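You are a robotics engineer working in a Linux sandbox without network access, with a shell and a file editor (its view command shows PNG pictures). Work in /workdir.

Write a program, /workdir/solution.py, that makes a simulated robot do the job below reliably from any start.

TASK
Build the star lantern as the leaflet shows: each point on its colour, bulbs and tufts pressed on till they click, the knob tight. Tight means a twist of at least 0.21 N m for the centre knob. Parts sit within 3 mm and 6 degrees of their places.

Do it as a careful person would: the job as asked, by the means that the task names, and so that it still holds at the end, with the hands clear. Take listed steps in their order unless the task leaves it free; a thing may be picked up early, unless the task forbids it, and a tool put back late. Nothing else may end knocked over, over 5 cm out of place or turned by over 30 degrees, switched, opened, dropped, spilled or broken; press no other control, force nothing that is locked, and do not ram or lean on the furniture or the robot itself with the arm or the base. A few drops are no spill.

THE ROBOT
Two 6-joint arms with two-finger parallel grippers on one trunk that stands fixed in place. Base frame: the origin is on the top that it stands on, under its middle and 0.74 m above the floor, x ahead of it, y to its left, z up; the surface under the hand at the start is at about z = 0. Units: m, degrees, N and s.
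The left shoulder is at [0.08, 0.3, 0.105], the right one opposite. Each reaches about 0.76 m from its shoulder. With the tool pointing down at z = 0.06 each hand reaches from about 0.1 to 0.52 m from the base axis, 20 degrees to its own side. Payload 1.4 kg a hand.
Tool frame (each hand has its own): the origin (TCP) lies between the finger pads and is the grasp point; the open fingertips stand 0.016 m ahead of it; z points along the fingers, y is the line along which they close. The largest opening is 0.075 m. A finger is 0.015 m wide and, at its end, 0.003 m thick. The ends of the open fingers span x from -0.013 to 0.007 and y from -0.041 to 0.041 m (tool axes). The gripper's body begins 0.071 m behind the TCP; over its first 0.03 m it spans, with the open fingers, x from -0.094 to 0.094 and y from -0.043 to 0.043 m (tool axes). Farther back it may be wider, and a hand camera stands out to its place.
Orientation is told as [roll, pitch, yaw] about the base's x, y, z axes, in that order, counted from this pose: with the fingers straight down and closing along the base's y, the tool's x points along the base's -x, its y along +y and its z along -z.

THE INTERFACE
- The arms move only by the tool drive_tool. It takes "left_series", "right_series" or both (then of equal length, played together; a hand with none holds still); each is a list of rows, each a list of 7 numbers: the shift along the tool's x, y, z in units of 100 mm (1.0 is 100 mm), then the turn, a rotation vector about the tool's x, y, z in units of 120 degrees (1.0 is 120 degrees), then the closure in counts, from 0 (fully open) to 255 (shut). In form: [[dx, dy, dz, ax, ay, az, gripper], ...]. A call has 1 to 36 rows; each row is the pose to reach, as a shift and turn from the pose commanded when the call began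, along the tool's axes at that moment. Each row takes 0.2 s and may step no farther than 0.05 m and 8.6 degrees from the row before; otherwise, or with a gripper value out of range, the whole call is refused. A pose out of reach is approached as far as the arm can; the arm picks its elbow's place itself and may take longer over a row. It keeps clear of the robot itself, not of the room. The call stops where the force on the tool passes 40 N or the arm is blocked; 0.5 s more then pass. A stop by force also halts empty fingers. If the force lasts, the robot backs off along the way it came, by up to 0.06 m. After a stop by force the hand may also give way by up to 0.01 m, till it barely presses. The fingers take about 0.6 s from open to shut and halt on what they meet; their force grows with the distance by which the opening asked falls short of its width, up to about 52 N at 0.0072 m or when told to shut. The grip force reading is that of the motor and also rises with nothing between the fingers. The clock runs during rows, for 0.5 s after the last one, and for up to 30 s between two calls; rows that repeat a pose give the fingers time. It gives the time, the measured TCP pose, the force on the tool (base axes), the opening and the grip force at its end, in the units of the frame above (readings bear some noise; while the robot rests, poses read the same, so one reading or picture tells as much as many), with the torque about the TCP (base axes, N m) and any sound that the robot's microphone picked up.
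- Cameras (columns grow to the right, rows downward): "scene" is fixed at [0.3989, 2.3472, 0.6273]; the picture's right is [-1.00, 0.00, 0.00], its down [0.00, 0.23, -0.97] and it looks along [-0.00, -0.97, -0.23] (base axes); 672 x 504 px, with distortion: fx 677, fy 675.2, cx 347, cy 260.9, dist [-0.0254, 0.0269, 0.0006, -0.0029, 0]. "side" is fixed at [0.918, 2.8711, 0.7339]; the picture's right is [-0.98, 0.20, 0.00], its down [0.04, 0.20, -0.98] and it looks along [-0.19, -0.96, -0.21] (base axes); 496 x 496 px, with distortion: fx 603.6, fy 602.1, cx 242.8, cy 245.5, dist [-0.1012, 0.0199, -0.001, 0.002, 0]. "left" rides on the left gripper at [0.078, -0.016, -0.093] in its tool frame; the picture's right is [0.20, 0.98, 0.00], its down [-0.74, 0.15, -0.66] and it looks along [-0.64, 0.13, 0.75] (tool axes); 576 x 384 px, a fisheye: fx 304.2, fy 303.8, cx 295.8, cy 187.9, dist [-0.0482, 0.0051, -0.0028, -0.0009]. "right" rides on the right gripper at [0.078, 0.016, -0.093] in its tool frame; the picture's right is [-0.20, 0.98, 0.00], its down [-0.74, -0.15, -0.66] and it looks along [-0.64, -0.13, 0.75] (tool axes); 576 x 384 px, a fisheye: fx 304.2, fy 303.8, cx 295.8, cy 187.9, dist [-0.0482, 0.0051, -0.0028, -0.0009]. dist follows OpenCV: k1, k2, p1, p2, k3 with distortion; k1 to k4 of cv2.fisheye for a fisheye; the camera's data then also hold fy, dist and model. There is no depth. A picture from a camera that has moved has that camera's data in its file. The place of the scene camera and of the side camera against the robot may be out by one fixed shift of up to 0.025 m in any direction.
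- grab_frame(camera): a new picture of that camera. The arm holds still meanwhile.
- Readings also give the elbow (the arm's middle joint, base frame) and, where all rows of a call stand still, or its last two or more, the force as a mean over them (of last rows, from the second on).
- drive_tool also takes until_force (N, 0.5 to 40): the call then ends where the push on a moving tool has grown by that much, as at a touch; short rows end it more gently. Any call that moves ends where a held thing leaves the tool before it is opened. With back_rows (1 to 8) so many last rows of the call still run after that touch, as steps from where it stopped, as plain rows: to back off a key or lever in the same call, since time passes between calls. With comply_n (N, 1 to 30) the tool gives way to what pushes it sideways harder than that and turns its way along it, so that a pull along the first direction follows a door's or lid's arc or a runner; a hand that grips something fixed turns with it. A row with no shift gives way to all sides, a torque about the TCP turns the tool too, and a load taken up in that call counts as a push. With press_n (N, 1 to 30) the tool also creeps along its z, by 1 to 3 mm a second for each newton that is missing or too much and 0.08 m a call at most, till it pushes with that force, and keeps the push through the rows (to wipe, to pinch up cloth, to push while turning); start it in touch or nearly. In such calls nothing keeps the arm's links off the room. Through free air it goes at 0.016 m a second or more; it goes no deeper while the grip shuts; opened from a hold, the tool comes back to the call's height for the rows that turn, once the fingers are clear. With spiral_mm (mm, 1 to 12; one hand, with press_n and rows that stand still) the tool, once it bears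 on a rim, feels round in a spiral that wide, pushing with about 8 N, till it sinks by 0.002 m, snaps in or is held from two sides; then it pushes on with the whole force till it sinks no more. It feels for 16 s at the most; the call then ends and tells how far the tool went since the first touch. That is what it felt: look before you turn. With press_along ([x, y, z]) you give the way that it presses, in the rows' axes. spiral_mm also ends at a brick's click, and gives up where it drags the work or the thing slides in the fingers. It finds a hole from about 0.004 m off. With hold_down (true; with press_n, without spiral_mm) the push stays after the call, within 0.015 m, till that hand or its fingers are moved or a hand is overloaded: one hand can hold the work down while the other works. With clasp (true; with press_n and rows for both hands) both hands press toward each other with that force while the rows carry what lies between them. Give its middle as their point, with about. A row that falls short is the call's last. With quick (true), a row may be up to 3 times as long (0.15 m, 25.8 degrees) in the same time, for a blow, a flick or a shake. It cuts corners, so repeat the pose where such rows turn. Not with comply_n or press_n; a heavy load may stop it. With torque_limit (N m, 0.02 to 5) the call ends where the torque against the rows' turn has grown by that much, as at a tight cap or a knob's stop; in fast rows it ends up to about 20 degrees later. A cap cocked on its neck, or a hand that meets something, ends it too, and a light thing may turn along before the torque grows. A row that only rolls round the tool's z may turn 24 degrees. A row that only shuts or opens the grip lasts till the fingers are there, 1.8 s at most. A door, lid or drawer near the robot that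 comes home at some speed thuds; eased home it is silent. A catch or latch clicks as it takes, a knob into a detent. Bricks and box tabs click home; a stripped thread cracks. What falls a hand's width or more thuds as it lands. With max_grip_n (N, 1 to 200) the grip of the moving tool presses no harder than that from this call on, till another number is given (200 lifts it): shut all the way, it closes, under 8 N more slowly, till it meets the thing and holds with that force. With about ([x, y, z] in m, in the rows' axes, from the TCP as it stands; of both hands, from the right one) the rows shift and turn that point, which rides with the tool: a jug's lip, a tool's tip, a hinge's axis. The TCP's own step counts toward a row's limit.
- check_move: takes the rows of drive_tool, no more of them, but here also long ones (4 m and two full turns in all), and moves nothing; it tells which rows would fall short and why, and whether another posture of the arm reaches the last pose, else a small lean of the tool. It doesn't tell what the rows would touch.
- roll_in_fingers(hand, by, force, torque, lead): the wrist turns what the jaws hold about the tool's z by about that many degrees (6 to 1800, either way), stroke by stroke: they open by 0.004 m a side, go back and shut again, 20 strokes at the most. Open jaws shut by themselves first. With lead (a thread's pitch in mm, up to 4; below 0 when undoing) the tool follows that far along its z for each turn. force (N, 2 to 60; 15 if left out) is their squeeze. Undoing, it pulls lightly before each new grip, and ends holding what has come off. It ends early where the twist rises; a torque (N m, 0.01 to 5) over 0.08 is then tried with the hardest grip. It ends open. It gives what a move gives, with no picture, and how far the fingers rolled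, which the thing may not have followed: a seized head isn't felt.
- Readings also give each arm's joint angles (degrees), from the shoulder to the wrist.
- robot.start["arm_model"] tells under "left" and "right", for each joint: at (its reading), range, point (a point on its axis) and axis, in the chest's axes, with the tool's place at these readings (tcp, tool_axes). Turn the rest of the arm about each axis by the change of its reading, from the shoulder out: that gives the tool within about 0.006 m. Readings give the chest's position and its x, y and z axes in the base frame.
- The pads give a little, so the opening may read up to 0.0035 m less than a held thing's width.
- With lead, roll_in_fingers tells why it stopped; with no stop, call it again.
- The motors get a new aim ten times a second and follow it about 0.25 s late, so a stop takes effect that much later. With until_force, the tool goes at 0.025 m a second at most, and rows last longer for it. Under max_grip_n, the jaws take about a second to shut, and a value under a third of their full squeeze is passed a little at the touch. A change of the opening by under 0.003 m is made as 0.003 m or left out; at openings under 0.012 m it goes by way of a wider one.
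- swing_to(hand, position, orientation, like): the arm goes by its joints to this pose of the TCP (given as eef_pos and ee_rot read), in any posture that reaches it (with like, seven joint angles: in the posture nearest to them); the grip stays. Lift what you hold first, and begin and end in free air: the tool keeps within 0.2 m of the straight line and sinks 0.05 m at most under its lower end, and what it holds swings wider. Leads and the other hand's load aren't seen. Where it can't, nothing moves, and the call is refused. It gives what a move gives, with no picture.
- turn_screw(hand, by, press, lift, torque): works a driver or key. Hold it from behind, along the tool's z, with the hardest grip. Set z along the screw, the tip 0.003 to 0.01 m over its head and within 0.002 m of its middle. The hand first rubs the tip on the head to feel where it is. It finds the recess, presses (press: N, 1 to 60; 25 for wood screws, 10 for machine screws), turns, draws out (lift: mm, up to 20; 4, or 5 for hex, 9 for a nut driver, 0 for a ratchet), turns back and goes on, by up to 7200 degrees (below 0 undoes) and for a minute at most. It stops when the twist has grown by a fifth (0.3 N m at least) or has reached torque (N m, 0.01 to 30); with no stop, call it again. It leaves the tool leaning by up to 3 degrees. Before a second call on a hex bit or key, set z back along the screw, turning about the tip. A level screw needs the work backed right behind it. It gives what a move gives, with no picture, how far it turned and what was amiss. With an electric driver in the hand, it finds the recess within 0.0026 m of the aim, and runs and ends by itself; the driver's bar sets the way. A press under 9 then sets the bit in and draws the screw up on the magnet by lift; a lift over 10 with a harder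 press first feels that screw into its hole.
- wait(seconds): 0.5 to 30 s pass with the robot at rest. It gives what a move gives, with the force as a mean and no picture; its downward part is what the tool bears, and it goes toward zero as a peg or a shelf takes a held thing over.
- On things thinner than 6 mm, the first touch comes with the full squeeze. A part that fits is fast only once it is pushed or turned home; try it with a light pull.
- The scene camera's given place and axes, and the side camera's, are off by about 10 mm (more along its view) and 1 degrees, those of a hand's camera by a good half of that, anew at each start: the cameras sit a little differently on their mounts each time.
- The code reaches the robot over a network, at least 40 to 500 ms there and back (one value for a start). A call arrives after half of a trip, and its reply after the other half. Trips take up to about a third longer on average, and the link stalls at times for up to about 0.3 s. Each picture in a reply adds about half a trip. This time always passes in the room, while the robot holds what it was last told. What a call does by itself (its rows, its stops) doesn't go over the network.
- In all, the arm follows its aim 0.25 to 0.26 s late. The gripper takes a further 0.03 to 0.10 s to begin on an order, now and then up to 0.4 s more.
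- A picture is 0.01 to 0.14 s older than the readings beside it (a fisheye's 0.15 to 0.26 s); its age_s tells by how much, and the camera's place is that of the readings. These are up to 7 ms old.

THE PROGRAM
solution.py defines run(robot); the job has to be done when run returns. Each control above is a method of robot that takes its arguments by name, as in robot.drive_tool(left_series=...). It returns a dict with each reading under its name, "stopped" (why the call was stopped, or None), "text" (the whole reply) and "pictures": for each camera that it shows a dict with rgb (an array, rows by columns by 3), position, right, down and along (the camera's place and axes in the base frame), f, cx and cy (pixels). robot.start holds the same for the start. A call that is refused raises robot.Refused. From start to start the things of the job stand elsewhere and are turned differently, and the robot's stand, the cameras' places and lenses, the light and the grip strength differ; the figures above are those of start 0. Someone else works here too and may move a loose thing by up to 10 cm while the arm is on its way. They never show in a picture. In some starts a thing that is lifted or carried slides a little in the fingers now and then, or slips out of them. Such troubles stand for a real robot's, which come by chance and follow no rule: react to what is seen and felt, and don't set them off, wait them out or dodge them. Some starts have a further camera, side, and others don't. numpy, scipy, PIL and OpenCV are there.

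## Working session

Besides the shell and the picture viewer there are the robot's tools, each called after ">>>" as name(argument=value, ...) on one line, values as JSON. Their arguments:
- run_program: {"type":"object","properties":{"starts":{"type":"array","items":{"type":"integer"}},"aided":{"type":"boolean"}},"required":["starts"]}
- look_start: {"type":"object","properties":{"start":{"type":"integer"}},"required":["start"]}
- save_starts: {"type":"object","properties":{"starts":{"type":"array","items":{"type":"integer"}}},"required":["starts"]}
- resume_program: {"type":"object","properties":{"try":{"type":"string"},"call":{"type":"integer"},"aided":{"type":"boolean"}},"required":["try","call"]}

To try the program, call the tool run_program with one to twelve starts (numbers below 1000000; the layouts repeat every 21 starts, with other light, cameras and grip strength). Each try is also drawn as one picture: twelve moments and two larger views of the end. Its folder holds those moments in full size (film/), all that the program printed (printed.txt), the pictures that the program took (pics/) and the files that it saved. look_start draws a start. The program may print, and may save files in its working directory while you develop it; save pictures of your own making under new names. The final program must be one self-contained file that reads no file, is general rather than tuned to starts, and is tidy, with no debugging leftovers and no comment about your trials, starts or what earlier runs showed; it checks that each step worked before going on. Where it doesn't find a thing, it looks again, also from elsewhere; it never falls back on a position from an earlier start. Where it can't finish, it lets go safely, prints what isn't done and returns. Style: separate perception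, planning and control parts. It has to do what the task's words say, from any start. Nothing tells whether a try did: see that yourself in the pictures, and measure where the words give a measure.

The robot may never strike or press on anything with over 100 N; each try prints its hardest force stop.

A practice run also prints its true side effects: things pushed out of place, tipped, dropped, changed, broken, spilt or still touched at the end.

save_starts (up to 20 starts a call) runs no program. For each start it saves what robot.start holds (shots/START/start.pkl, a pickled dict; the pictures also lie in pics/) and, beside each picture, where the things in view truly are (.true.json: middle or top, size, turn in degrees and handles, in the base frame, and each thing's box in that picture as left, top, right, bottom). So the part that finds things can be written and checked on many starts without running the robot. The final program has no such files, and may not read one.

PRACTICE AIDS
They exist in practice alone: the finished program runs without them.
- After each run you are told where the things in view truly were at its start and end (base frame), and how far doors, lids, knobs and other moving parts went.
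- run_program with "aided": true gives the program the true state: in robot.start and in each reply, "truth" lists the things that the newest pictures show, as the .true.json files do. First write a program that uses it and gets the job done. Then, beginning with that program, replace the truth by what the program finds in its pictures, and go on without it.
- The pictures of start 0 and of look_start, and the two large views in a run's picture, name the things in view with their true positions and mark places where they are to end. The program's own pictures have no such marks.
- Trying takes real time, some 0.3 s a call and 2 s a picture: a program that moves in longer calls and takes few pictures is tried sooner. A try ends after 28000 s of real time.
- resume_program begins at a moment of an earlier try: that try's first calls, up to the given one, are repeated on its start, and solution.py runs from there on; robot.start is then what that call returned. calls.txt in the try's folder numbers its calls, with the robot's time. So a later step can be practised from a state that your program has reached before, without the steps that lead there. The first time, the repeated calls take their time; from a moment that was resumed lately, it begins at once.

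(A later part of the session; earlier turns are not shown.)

```bash
cd /workdir && cat parts/45_search.py parts/50_room.py parts/60_control.py
```

```text
# =============================================================================
# Perception: finding things and keeping track of them
# =============================================================================

AREA = (-0.15, 0.95), (-0.65, 0.85)
STANDING = {"bulb": 6 * MM}
NEW_SPREAD = np.array([0.012, 0.012, 0.0003, 0.002, 0.002, 0.15])


def table_grid(step, area=AREA):
    x, y = np.meshgrid(*[np.arange(low, high, step) for low, high in area])
    return np.c_[x.ravel(), y.ravel(), np.zeros(x.size)]


def votes(world, views, spots, places):
    """How well colour spots agree with the views, for each place (-0.5 to 0.5)."""
    total, weight = np.zeros(len(places)), np.full(len(places), 0.4)
    count = sum(len(points) for points, _ in spots)
    for view in views:
        distance = np.linalg.norm(places[:, :3, 3] - world.camera(view)[:3, 3], axis=1)
        nearness = np.minimum(0.3 / distance, 1.2) ** 2 / count
        for points, colour in spots:
            pixels, seen = world.in_sight(view, apply(places, points))
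            shares = view.picture.sample(view.picture.colours[COLOURS.index(colour)], pixels)
            total += nearness * (seen * (shares - 0.5)).sum(1)
            weight += nearness * seen.sum(1)
    return total / weight


def taken(world, points, but, margin=0.0):
    """Which points lie over another thing, or within margin of it."""
    out = np.zeros(len(points), bool)
    for thing in world.things:
        if thing not in but and thing.pose is not None and not thing.holder:
            local = apply(inverse(thing.pose), points)
            local[:, 2] = 3 * MM
            if thing.kind == "frame" or thing.shape.round:
                out |= np.hypot(local[:, 0], local[:, 1]) < min(thing.shape.radius, 0.145) + margin
            else:
                out |= np.any([(local @ faces[:, :3].T + faces[:, 3]).max(1) < margin for faces in thing.shape.faces], axis=0)
    return out


def candidates(world, views, thing, area):
    """The likeliest places of a thing that stands on the table, best first."""
    shape = thing.shape
    step = np.clip(shape.radius / 3.5, 3.5 * MM, 15 * MM)
    cells = table_grid(step, area) + UP * STANDING.get(thing.kind, 0)
    cells = cells[~taken(world, cells, [thing] + [t for t in world.things if t.kind == "block"], 6 * MM)]
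    points, colour = min(shape.spots, key=lambda spots: np.hypot(*spots[0].T[:2]).min())
    key = [(points[[np.hypot(*points.T[:2]).argmin()]] * [0, 0, 1], colour)]
    score = votes(world, views, key, pose(cells))
    if shape.round:
        score += votes(world, views, [(shape.halo[0][0][::3], "wood")], pose(cells)) - (score < 0)
    cells = cells[np.argsort(-score)[:2500 if thing.kind in ("frame", "leaflet") else 400]]
    yaws = np.arange(0, 360, 360 if shape.round else 15) * DEG
    places = pose(cells[:, None], turn(2, yaws)).reshape(-1, 4, 4)
    spots = shape.spots + shape.halo
    for stride, kept in ((4, 600), (1, 600)):
        score = votes(world, views, [(p[::stride], c) for p, c in spots], places)
        best = np.argsort(-score)[:kept]
        places, score = places[best], score[best]
    found = []
    for place in places[score > 0.05]:
        if all(np.linalg.norm(place[:3, 3] - other[:3, 3]) > 3 * step for other in found):
            found.append(place)
    return found


def expected(world, view, thing):
    """Whether enough of a thing should show in a view to be worth a fit."""
    place = world.relative(view, thing)[0]
    if np.linalg.norm(place[:3, 3]) > min(0.3 + 8 * thing.shape.radius, 0.8):
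        return False
    points = facing_spots(thing.shape, place)[0]
    seen = view.picture.inside(view.picture.project(points))
    return seen.mean() > 0.3 and (seen & ~world.cover(view, thing)(points)).mean() > (0.25 if thing.shape.radius > 0.1 else 0.55)


def confirm(world, views, thing):
    """Fits a thing in the views that should show it; returns how many agree and how many do not."""
    views = [view for view in views if expected(world, view, thing)]
    views.sort(key=lambda view: np.linalg.norm(world.relative(view, thing)[0][:3, 3]))
    agreed = 0
    for view in views:
        fit, slopes = world.fit(view, thing)
        if fit.good:
            world.correct(slopes, fit.info, fit.pull)
            agreed += 1
    return agreed, len(views) - agreed


def find(world, views, things, area=AREA):
    """Looks for things of one kind in the views, and takes those that the views bear out into the world."""
    missing = [thing for thing in things if thing.pose is None]
    for place in candidates(world, views, missing[0], area)[:len(missing) + 4] if missing else ():
        thing = missing[0]
        if taken(world, place[None, :3, 3], [t for t in world.things if t.kind == "block"])[0]:
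            continue
        before = world.snapshot()
        world.put(thing, place, NEW_SPREAD * [1, 1, 1, 1, 1, not thing.shape.round])
        agreed, refused = confirm(world, views, thing)
        if agreed > refused / 2 and agreed >= min(len(views), 2) - (refused == 0):
            missing.pop(0)
            if not missing:
                break
        else:
            world.restore(before)
    return not missing


# =============================================================================
# Planning: free room and routes
# =============================================================================

# Balls that fill one finger, row by row: z, first and last x, distance from the pad, radius (mm).
FINGER_ROWS = ((11.5, -6, 6, 1.5, 2.5), (6, -10, 5, 2, 3), (-1, -16, 4, 3, 3.5), (-9, -22, 3, 4, 4.5),
               (-19, -29, 1, 6, 6.5), (-31, -38, -1, 9, 9), (-45, -48, -4, 12, 11.5), (-63, -80, -5, 14, 14))


def hand_balls(side, opening):
    """Balls (x, y, z, radius) that fill the hand, in the tool's axes."""
    balls = [(x, s * (opening / MM / 2 + y), z, r) for z, back, front, y, r in FINGER_ROWS for s in (-1, 1)
             for x in np.linspace(back, front, int((front - back) / (1.6 * r)) + 2)]
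    balls += [(x, y, -84, 24) for x in (-72, -44, -12) for y in (-24, 24)]
    balls += [(-44, 0, -125, 33), (-44, 0, -165, 35), (79, -16 * side, -94, 19), (50, -10 * side, -112, 18), (12, 0, -120, 20)]
    return np.array(balls) * MM


def load_balls(thing, held):
    """Small balls on the underside of a thing that has the pose held in the tool's axes."""
    corners = thing.shape.corners
    rim = along(outline(corners * [1, 1, 0], UP), 12 * MM)[0]
    points = apply(held, np.vstack([rim, rim[::2] / 2]))
    return np.c_[points, np.zeros(len(points))]


def arm_balls(chain, angles, carried):
    """Centres and radii of the balls that the tool carries, followed by those of the arm."""
    places, rots = chain.links(angles)
    motor = rots[3][..., 0] * 0.06
    arm = [places[3], places[3] + motor, places[3] - motor] + [places[1] + (places[2] - places[1]) * s for s in (1, 0.66, 0.33, 0)]
    centres = np.concatenate([apply(pose(places[4], rots[5]), carried[:, :3]), np.stack(arm, -2)], -2)
    return centres, np.r_[carried[:, 3], 0.04, 0.035, 0.035, 0.045, 0.04, 0.04, 0.05]


def from_segment(points, a, b):
    a, b = np.asarray(a, float)[..., None, :], np.asarray(b, float)[..., None, :]
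    share = np.clip(((points - a) * (b - a)).sum(-1) / ((b - a) ** 2).sum(-1), 0, 1)
    return np.linalg.norm(points - a - share[..., None] * (b - a), axis=-1)


class Room:
    """The room that one arm has among the things, the other arm and the robot's body."""

    ENOUGH, ROUTE_MARGIN = 0.035, 0.022

    def __init__(self, world, hand, opening, other, load=None, ignore=()):
        self.arm, self.other = world.arms[hand], other
        self.carried = hand_balls(self.arm.chain.side, opening)
        if load is not None:
            self.carried = np.vstack([self.carried, load])
        self.obstacles = [(t.shape, t.pose) for t in world.things if t.pose is not None and not t.holder and t not in ignore]

    def body_gap(self, angles):
        """The distance from the robot's own body, by a rough model of it."""
        chain = self.arm.chain
        centres, radii = arm_balls(chain, angles, self.carried)
        places = chain.links(angles)[0]
        own = np.minimum(from_segment(centres, chain.base * [1, 1, 0], chain.base) - 0.045,
                         from_segment(centres, places[0], places[1]) - 0.042)
        own[..., -4:] = 1
        mast = np.minimum(from_segment(centres, (-0.007, 0, 0), (-0.007, 0, 0.055)) - 0.05,
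                          from_segment(centres, (0, 0, 0.05), (-0.18, 0, 0.6)) - 0.028)
        return (np.minimum(own, mast) - radii).min(-1)

    def gap(self, angles):
        """The distance from the table, the things and the other arm, up to ENOUGH."""
        centres, radii = arm_balls(self.arm.chain, angles, self.carried)
        points, radii = apply(self.arm.base, centres.reshape(-1, 3)), np.tile(radii, len(centres))
        gaps = np.minimum(points[:, 2] - radii, self.ENOUGH)
        for shape, place in self.obstacles:
            near = np.flatnonzero(np.linalg.norm(points - place[:3, 3], axis=1) < shape.extent + radii + self.ENOUGH)
            local = apply(inverse(place), points[near])
            low = local[:, 2] < shape.height + radii[near] + self.ENOUGH
            near, local = near[low], local[low]
            for faces in shape.faces if len(near) else ():
                gaps[near] = np.minimum(gaps[near], (local @ faces[:, :3].T + faces[:, 3]).max(1) - radii[near])
        for centre, radius in zip(*self.other):
            gaps = np.minimum(gaps, np.linalg.norm(points - centre, axis=1) - radii - radius - 0.02)
        return gaps.reshape(len(centres), -1).min(1)

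    def clearance(self, angles):
        return np.minimum(self.gap(angles), self.body_gap(angles))

    def route(self, start, goal, rng):
        """Joint waypoints of a short free way from start to goal, or None."""
        ends = np.array([start, goal])
        slack = self.clearance(ends) - 0.002

        def free(a, b):
            steps = np.linspace(a, b, int(np.abs(a - b).max() / (2 * DEG)) + 2)
            relief = slack + 0.06 * np.abs(steps[:, None] - ends).max(2)
            return np.all(self.clearance(steps) > np.minimum(relief.min(1), self.ROUTE_MARGIN))

        if free(start, goal):
            return ends
        chain = self.arm.chain
        for spread in (0.25, 0.5, 0.8):
            nodes = start + (goal - start) * rng.uniform(-0.2, 1.2, (400, 1)).clip(0, 1)
            nodes += rng.normal(0, spread, (400, 6)) * rng.uniform(0.3, 1, (400, 1)) * [0.6, 1, 1, 1, 1, 1]
            nodes = np.clip(nodes, np.maximum(chain.low + 4 * DEG, [-9, -9, 22 * DEG, -9, -1.2, -9]),
                            np.minimum(chain.high - 4 * DEG, [9, 9, 9, 9, 1.2, 9]))
            nodes = np.vstack([ends, nodes[self.clearance(nodes) > self.ROUTE_MARGIN + 0.005][:120]])
            lengths = np.linalg.norm((nodes[:, None] - nodes) * [2, 2, 1.5, 1, 0.7, 0.5], axis=2) + 0.2
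            proven = set()
            for _ in range(120):
                before = dijkstra(lengths, indices=1, return_predecessors=True)[1]
                way = [0]
                while way[-1] != 1 and before[way[-1]] >= 0:
                    way.append(before[way[-1]])
                if way[-1] != 1:
                    break
                for a, b in sorted(set(itertools.pairwise(way)) - proven):
                    if not free(nodes[a], nodes[b]):
                        lengths[a, b] = lengths[b, a] = 0
                        break
                    proven.add((a, b))
                else:
                    return nodes[way]
        return None


# =============================================================================
# Control
# =============================================================================

FRICTION = np.array([0.45, 0.22, 0.62, 0.68, 0.75, 0.75]) * DEG
FRICTION_PER_LOAD = np.array([0, 0.127, 0.093, 0.28, 0.28, 0]) * DEG
OPENINGS, CLOSURES = (0, 0.008, 0.016, 0.028, 0.04, 0.057, 0.075), (255, 230, 200, 160, 120, 60, 0)
ROW_SHIFT, ROW_TURN, MOST_ROWS = 0.046, 8 * DEG, 36


class Trouble(Exception):
    """A step did not go as planned."""


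class Arm:
    """Drives one arm by its joints, with the friction and the give of each allowed for."""

    def __init__(self, robot, hand, world):
        self.robot, self.hand, self.world = robot, hand, world
        self.calibration, self.chain = world.arms[hand], CHAINS[hand]
        self.read(robot.start)
        self.command, self.closure = self.motors, 0
        self.trim = np.zeros((3, 6))

    def read(self, reply):
        self.reply = reply
        rot = Rotation.from_euler("xyz", reply[f"{self.hand}_ee_rot"], degrees=True).as_matrix() @ DOWN
        self.motors = self.chain.solve(pose(reply[f"{self.hand}_eef_pos"], rot))[0]
        self.opening = reply[f"{self.hand}_opening"]
        self.world.follow(self.hand, self.motors)

    @property
    def torque(self):
        return STIFFNESS * (self.command - self.motors) - gravity(self.chain, self.motors)

    @property
    def angles(self):
        return self.motors + self.calibration.lead(self.torque)

    @property
    def tool(self):
        return self.calibration.tool(self.angles)

    def view(self):
        picture = Picture(self.robot.grab_frame(camera=self.hand)["pictures"][self.hand])
        return View(self.hand, picture, self.motors, self.torque, self.opening)

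    def rows(self, start, commands):
        """The rows of one call that lead from the command start through these commands."""
        moves = inverse(self.chain.tool(start)) @ self.chain.tool(np.array(commands))
        turns = Rotation.from_matrix(moves[:, :3, :3]).as_rotvec() / (120 * DEG)
        return {f"{self.hand}_series": np.c_[moves[:, :3, 3] * 10, turns, np.full(len(moves), self.closure)].tolist()}

    def steps_between(self, a, b, speed=1.0):
        """How many rows it takes from one set of joint values to another."""
        tools = self.chain.tool(np.linspace(a, b, 9))
        steps = np.array([difference(p, q) for p, q in itertools.pairwise(tools)]).reshape(-1, 2, 3)
        return int((8 * np.linalg.norm(steps, axis=2) / (ROW_SHIFT, ROW_TURN)).max() / speed) + 1

    def drive(self, commands, **options):
        """Plays joint commands, a row each; returns why the robot stopped early, or None."""
        commands = np.clip(commands, self.chain.low + DEG / 2, self.chain.high - DEG / 2)
        commands = np.vstack([np.linspace(a, b, self.steps_between(a, b) + 1)[1:]
                              for a, b in itertools.pairwise([self.command, *commands])])
        self.heard = ""
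        for part in np.array_split(commands, (len(commands) - 1) // MOST_ROWS + 1):
            reply = self.robot.drive_tool(**self.rows(self.command, part), **options)
            self.command = part[-1]
            self.read(reply)
            self.heard += reply["text"]
            if reply["stopped"]:
                self.regain()
                return reply["stopped"]
        return None

    def regain(self):
        """Makes the robot's commanded pose the one where the arm stands."""
        self.command = self.motors
        self.read(self.robot.swing_to(hand=self.hand, position=list(self.reply[f"{self.hand}_eef_pos"]),
                                      orientation=list(self.reply[f"{self.hand}_ee_rot"])))

    def friction(self, sense, weight):
        return sense * (FRICTION + FRICTION_PER_LOAD * np.abs(weight)) + self.trim[sense, np.arange(6)]

    def command_for(self, angles, sense, load=0.0):
        """The command that brings the links to angles, each moving in its sense, against a load on the joints."""
        weight = gravity(self.chain, angles)
        lag = self.friction(sense, weight) + load / STIFFNESS
        return angles - self.calibration.lead(STIFFNESS * lag - weight) + lag

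    def follow(self, path, least=0.02 * DEG, hold=2):
        """Carries the links through path, a row for each of its points."""
        at, commands = self.angles, []
        for angles in path:
            sense = np.where(np.abs(angles - at) > least, np.sign(angles - at), 0).astype(int)
            at = np.where(sense, angles, at)
            commands.append(self.command_for(at, sense))
        stopped = self.drive(commands + commands[-1:] * hold)
        self.sense = sense
        return stopped

    def learn_friction(self):
        miss = self.command - self.motors - self.friction(self.sense, gravity(self.chain, self.motors))
        self.trim[self.sense, np.arange(6)] += miss * (self.sense != 0)
        self.trim = np.clip(self.trim, -0.6 * DEG, 0.6 * DEG)

    def travel(self, waypoints, speed=0.8):
        path = np.vstack([np.linspace(a, b, self.steps_between(a, b, speed) + 1)[1:] for a, b in itertools.pairwise(waypoints)])
        return self.follow(path)
```

```bash
cd /workdir && cat solution.py src/devkit.py build.py && cat tmp/off.py tmp/t2.py tmp/t3.py tmp/crop.py tmp/lay.py
```

```text
import sys; sys.path[:0]=['/workdir/src']
from devkit import *
def run(robot):
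    s=start_no(); rng=np.random.default_rng(s); W=World([]); A={h:Arm(robot,h,W) for h in CHAINS}; a=A['left']; ch=a.chain
    q0=ch.solve(pose([.45,.4,.14],tool_turn(.2,.3)))[0]; a.travel([a.angles,q0]); LOG=[]
    band=FRICTION+FRICTION_PER_LOAD*np.abs(gravity(ch,q0))
    def rec(tag): LOG.append((tag,a.reply['t'],a.command,a.motors,a.reply.get('left_mean force',[0,0,0]),a.reply['left_wrist_torque']))
    lo=q0-band-DEG; hi=q0+band
    for k in range(16): a.drive([lo,lo,hi,hi,hi]); rec('same')
    for k in range(6): a.drive([hi]*4); rec('hold')
    a.drive([q0]*3)
    for k in range(8): a.drive([q0]*5); rec('mid')
    for k in range(8): a.drive([q0+band*.05*(-1)**k]*5); rec('tiny')
    for k in range(8): a.drive([q0+band*.5,q0]+[q0]*4); rec('back')
    for k in range(5): a.read(robot.wait(seconds=1)); rec('wait')
    for tag,t,c,m,f,tq in LOG: print(tag,t,np.degrees(m-q0),(ch.tool(m)-ch.tool(q0))[:3,3]*1000,f,tq)
import sys,os,pickle,time; sys.path[:0]=['/workdir/tmp','/workdir/src']
from lantern import *
import lay
np.set_printoptions(precision=2,suppress=True,linewidth=170)
KIND={'star frame':'frame','lantern bulb':'bulb','tinsel tuft':'tuft','centre knob':'knob','centre rosette':'rosette'}
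def start_no(): return int(os.getcwd().split('start')[-1].split('_')[0])
def tpose(t):
    a=np.radians(t['yaw']); c=np.array(t['centre']); n=t['name']
    if n=='star frame': return flat_pose(c[0],c[1],a+np.pi/2)@pose([-.0065,0,0])
    P=flat_pose(c[0],c[1],a,max(t['foot_top_z'][0],0))
    return P@pose([-.0191,0,0]) if 'point' in n else P
def true_things(s):
    out=[]
    for t in lay.things(s%21):
        n=t['name']
        if 'point' in n: c=n.split()[0]; th=Thing('point',point_shape(c),c)
        elif n in KIND: th=Thing(KIND[n],globals()[KIND[n]+'_shape']())
        else: continue
        th.true=tpose(t); out.append(th)
    return out
import glob,sys
src=''.join(open(f).read() for f in sorted(glob.glob('/workdir/parts/[0-9]*.py')))
open('/workdir/src/lantern.py','w').write(src)
if 'final' in sys.argv: open('/workdir/solution.py','w').write(src)
import sys,pickle,time; sys.path[:0]=['/workdir/tmp','/workdir/src']
from lantern import *
from sh import load
from m import sheet
from campose import truepose,readcam,show
np.set_printoptions(precision=3,suppress=True,linewidth=170)
KIND={'star frame':'frame','lantern bulb':'bulb','tinsel tuft':'tuft','centre knob':'knob','centre rosette':'rosette'}
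def alltruth(D,s):
    from lay import things
    T={}
    for t in things(s)+[t for e in D['pics'][:38] for t in (e.get('truth') or [])]: T.setdefault((t['name'],tuple(np.round(t['centre'],2)[:2])),t)
    out=[]
    for t in T.values():
        if not any(o['name']==t['name'] and np.linalg.norm(np.subtract(o['centre'],t['centre']))<.012 for o in out): out.append(t)
    return out
def tpose(t):
    P=truepose(t)
    if 'point' in t['name']: P=P@pose([-.0191,0,0])
    if t['name']=='lantern bulb': P=shifted(P,[0,0,.006])
    return P
def views(D,W,n=None):
    out=[]; last={}
    for e in D['pics'][:n]:
        h=e['hand']; ch=CHAINS[h]; q=ch.solve(readcam(e['pic'])@inverse(W.arms[h].nominal))[0]; lag=e['cmd'][h]*ch.sense-q
        if np.abs(lag).max()>.06: lag=np.sign(q-last[h])*np.radians([.35,.9,1.1,.8,.7,.7])
        last[h]=q; out.append(View(h,Picture(e['pic']),q,STIFFNESS*lag-gravity(ch,q),e['r'][h+'_opening'])); out[-1].e=e
    return out
def meanview(V,h):
    vs=[v for v in V if v.hand==h and v.opening>.074]; d=dict(vs[0].e['pic']); d['rgb']=np.mean([v.e['pic']['rgb'] for v in vs],0)
    return View(h,Picture(d),vs[0].motors,vs[0].torque,.075)
def setup(run,n=None):
    D=load(run); s=int(run.split('start')[1]); TT=[t for t in alltruth(D,s) if t['name'] in KIND or 'point' in t['name']]; things=[]
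    for t in TT:
        if 'point' in t['name']: c=t['name'].split()[0]; th=Thing('point',point_shape(c),c)
        else: k=KIND[t['name']]; th=Thing(k,globals()[k+'_shape']())
        th.true=tpose(t); things.append(th)
    W=World(things)
    for th in things: W.put(th,th.true,[.001,.001,0,0,0,.01])
    V=views(D,W,n)
    for h in CHAINS:
        f=W.fit_mount(meanview(V,h)); print(h,'mount',f.match,W.arms[h].errors[24:]*([1000]*3+[57.3]*3))
    return W,V
if __name__=='__main__':
    out={}
    for run,n in [('006_start8',None),('006_start2',None),('006_start1',None),('006_start5',39),('005_start0',None)]:
        W,V=setup(run,n); fr=[t for t in W.things if t.kind=='frame'][0]; t0=time.time(); ms=[]
        for rep in range(2):
          cams=[]
          for v in V:
            W.follow(v.hand,v.motors); f,S=W.fit(v,fr)
            if f.seen>.4 and f.match>.55 and f.tint>.5: W.correct(S,f.info,f.pull)
            if f.seen>.4: ms.append((f.match,f.tint))
            cams.append(W.camera(v)); v.picture.__dict__.pop('colours',None); v.picture.__dict__.pop('tints',None)
        print(run,(time.time()-t0)/len(V)/2,np.percentile(ms,[0,5,50],0).T)
        for h in CHAINS: print(h,(W.arms[h].errors[:18]*([1000]*3+[57.3]*9+[1]*6)).round(2))
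        out[run]=(cams,[(t.kind,t.colour,t.pose) for t in W.things],{h:W.arms[h].errors for h in CHAINS})
    pickle.dump(out,open('/workdir/tmp/cams.pkl','wb'))
from off import *
import devkit
def all_things():
    return [Thing('frame',frame_shape()),Thing('leaflet',leaflet_shape())]+[Thing('point',point_shape(c),c) for c in ARM_COLOURS]+[Thing('rosette',rosette_shape()),Thing('knob',knob_shape())]+[Thing('tuft',tuft_shape()) for _ in range(5)]+[Thing('bulb',bulb_shape()) for _ in range(5)]
for run,n in [('006_start8',None),('006_start2',None),('006_start1',None),('006_start5',39),('005_start0',None)]:
    D=load(run); W=World(all_things()); V=views(D,W,n); s=int(run.split('start')[1]); TT=[t for t in alltruth(D,s)]
    for h in CHAINS: W.fit_mount(meanview(V,h))
    V=V[:4]+V[4::len(V)//14]; print(run,len(V)); groups={}
    for t in W.things: groups.setdefault(t.name,[]).append(t)
    for name,g in groups.items():
        t0=time.time(); find(W,V,g); print(' ',name,sum(t.pose is not None for t in g),f'{time.time()-t0:.1f}s',end=';')
    fr=W.things[0]; A=tpose([t for t in TT if t['name']=='star frame'][0])@inverse(fr.pose); print()
    for t in W.things[1:]:
        if t.pose is None: continue
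        if t.kind=='leaflet': rel=inverse(fr.pose)@t.pose; print('   leaflet',rel[:2,3],np.degrees(yaw_of(rel))); continue
        c=[tpose(u) for u in TT if t.kind in u['name'] and (t.colour or '') in u['name'] and 'block' not in u['name']]
        print('  ',t.name,min([np.linalg.norm((A@t.pose-p)[:2,3])*1000 for p in c]+[999]).__round__(1),end='')
    print()
from crop import *
rng=np.random.default_rng(1); kinds=sys.argv[1].split(','); sp=float(sys.argv[2]); ims=[]
R={}
for run in ['006_start8','006_start1','005_start0']:
    cams,th,err=CAMS[run]; W,V=setup(run,len(cams))
    for h in CHAINS: W.arms[h].errors=err[h]
    W.cov*=0
    for t,(k,c,P) in zip(W.things,th): t.pose=t.true=P
    for i,v in list(enumerate(V))[::2]:
        if (run,v.hand) in (('006_start5','right'),('006_start1','right')): continue
        for t in W.things:
            if t.kind not in kinds or not expected(W,v,t): continue
            S=np.array([sp,sp,.002,.01,.01,sp*12*(not t.shape.round)]); W.put(t,nudged(t.true,rng.normal(0,1,6)*S*[1,1,0,0,0,1]*.8),S); f,_=W.fit(v,t); t.pose=t.true
            d=difference(W.camera(v)@f.pose,t.true); e=np.linalg.norm(d[:2])*1000; dist=np.linalg.norm(f.pose[:3,3]); R.setdefault(t.name,[]).append((f.good,e,abs(d[5])*57.3,f.match,f.tint,dist))
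            if (not f.good or e>4) and dist<.4 and len(ims)<24 and rng.random()<float(sys.argv[3]):
                v.picture.raw=v.e['pic']['rgb']; im,pr=virtual(v.picture,f.pose,[.01*(t.kind=='point'),0,.02],t.shape.radius*1.5+.01,250); eye=inverse(f.pose)[:3,3]; P,T,inn=t.shape.edges(eye); dots(im,pr(P[~hidden(P,eye,t.shape.faces)]))
                cv2.putText(im,f'e{e:.0f} m{f.match:.2f} t{f.tint:.2f} s{f.seen:.2f}',(3,14),0,.45,(0,255,255),1); ims.append(im)
        v.picture.__dict__.pop('colours',None)
for k,r in R.items():
    r=np.array(r); n=r[:,5]<.35; g=r[:,0]>0; print(k,len(r),'good near',g[n].mean().round(2),'far',g[~n].mean().round(2),'err',np.percentile(r[g,1],[50,90,100]).round(1),'yaw',np.percentile(r[g,2],[50,90]).round(1),'match',np.percentile(r[r[:,1]<3,3],[10,50]).round(2),np.percentile(np.r_[r[r[:,1]>6,3],0],[50,90]).round(2),'tint',np.percentile(r[:,4],[10,50]).round(2))
cv2.imwrite('a.png',sheet(ims,6))
from off import *
CAMS=pickle.load(open('/workdir/tmp/cams.pkl','rb'))
def sightings(kind,runs=None):
    out=[]
    for run in runs or CAMS:
        D=load(run); cams,th,_=CAMS[run]
        for i,C in enumerate(cams):
            e=D['pics'][i]
            for j,(k,c,P) in enumerate(th):
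                if k!=kind: continue
                rel=inverse(C)@P; at=apply(rel,np.array([[0,0,.02]]))[0]
                if at[2]/np.linalg.norm(at)>.75 : out.append((np.linalg.norm(at),run,i,j,c,rel,e))
    return sorted(out,key=lambda o:o[0])
def virtual(pic,rel,mid,half,n=380):
    at=apply(rel,np.array([mid]))[0]; z=unit(at); x=unit(np.cross(z,rel[:3,2])); y=np.cross(z,x); R=np.c_[x,y,z]; f=n/2/half*np.linalg.norm(at)
    g=np.stack(np.meshgrid(np.arange(n)-n/2,np.arange(n)-n/2),-1); rays=np.dstack([g/f,np.ones((n,n))])@R.T; uv=pic.project(rays).astype(np.float32)
    im=cv2.remap(pic.raw,uv,None,cv2.INTER_CUBIC)[:,:,::-1].copy()
    def pr(X): Y=apply(rel,X)@R; return Y[:,:2]/Y[:,2:]*f+n/2
    return im,pr
def dots(im,uv,col=(255,0,255),r=12):
    for u in uv: cv2.circle(im,(int(u[0]*16),int(u[1]*16)),r,col,-1,cv2.LINE_AA,4)
def free(pic,rel,mid):
    u,v=pic.project(apply(rel,np.array([mid])))[0].astype(int)
    if not(30<u<546 and 20<v<330): return False
    return (pic.image[v-12:v+12,u-14:u+14].max(2)<50).mean()<.08
if __name__=='__main__':
    kind=sys.argv[1]; half=float(sys.argv[2]); mid=eval(sys.argv[3]); step=int(sys.argv[4]); ims=[]
    S=sightings(kind); k=0
    for d,run,i,j,c,rel,e in S:
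        pic=Picture(e['pic']); pic.raw=e['pic']['rgb']
        if not free(pic,rel,mid): continue
        k+=1
        if k%step: continue
        sh=point_shape(c) if c else globals()[kind+'_shape']()
        im,pr=virtual(pic,rel,mid,half); eye=inverse(rel)[:3,3]; P,T,inn=sh.edges(eye); P=P[~hidden(P,eye,sh.faces)]
        if len(sys.argv)<6: dots(im,pr(P))
        cv2.putText(im,f'{run[-6:]} {i} d{d:.2f}',(3,14),0,.45,(0,255,255),1); ims.append(im)
        if len(ims)==12: break
    cv2.imwrite('/workdir/tmp/a.png',sheet(ims,4))
import json, numpy as np, cv2, sys
sys.path.insert(0,'tmp')
from m import sheet
def things(s):
    T={}
    for c in ['scene','side','left','right']:
        try: d=json.load(open(f'/workdir/shots/{s}/pics/000_{c}.true.json'))
        except: continue
        for t in d['things']: T[(t['name'],tuple(t['centre']))]=t
    return list(T.values())
if __name__=='__main__':
  ims=[]
  for s in range(21):
    im=np.full((330,380,3),120,np.uint8)
    def P(x,y): return (int(190+50-y*330),int(300-x*330))
    for sy in(.3,-.3):
        cv2.circle(im,P(0.06,sy),10,(0,0,0),-1); cv2.circle(im,P(0.08,sy),int(.55*330),(90,90,90),1)
    cv2.circle(im,P(0,0),8,(0,0,0),-1)
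    for t in things(s):
        x,y,_=t['centre'];n=t['name']
        col={'red':(0,0,255),'yel':(0,255,255),'gre':(0,200,0),'blu':(255,0,0),'whi':(255,255,255),'sta':(200,200,200),'lan':(200,255,255),'tin':(0,160,220),'cen':(200,0,255)}.get(n[:3],(0,0,0))
        r=int(t['size'][0]/2*330)
        if 'point' in n: r=int(0.035*330)
        cv2.circle(im,P(x,y),r,col,1 if n=='star frame' else -1)
        a=np.radians(t['yaw'])
        if 'star' in n: cv2.line(im,P(x,y),P(x+.07*np.cos(a),y+.07*np.sin(a)),col,2)
    cv2.putText(im,str(s),(5,20),0,.7,(0,0,0),2); cv2.rectangle(im,(0,0),(379,329),(0,0,0))
    ims.append(im)
    print(s,[(t['name'][:3],t['centre'][:2],t['yaw']) for t in things(s) if 'star' in t['name'] or 'cen' in t['name']])
  cv2.imwrite('tmp/lay.png',sheet(ims,5))
```

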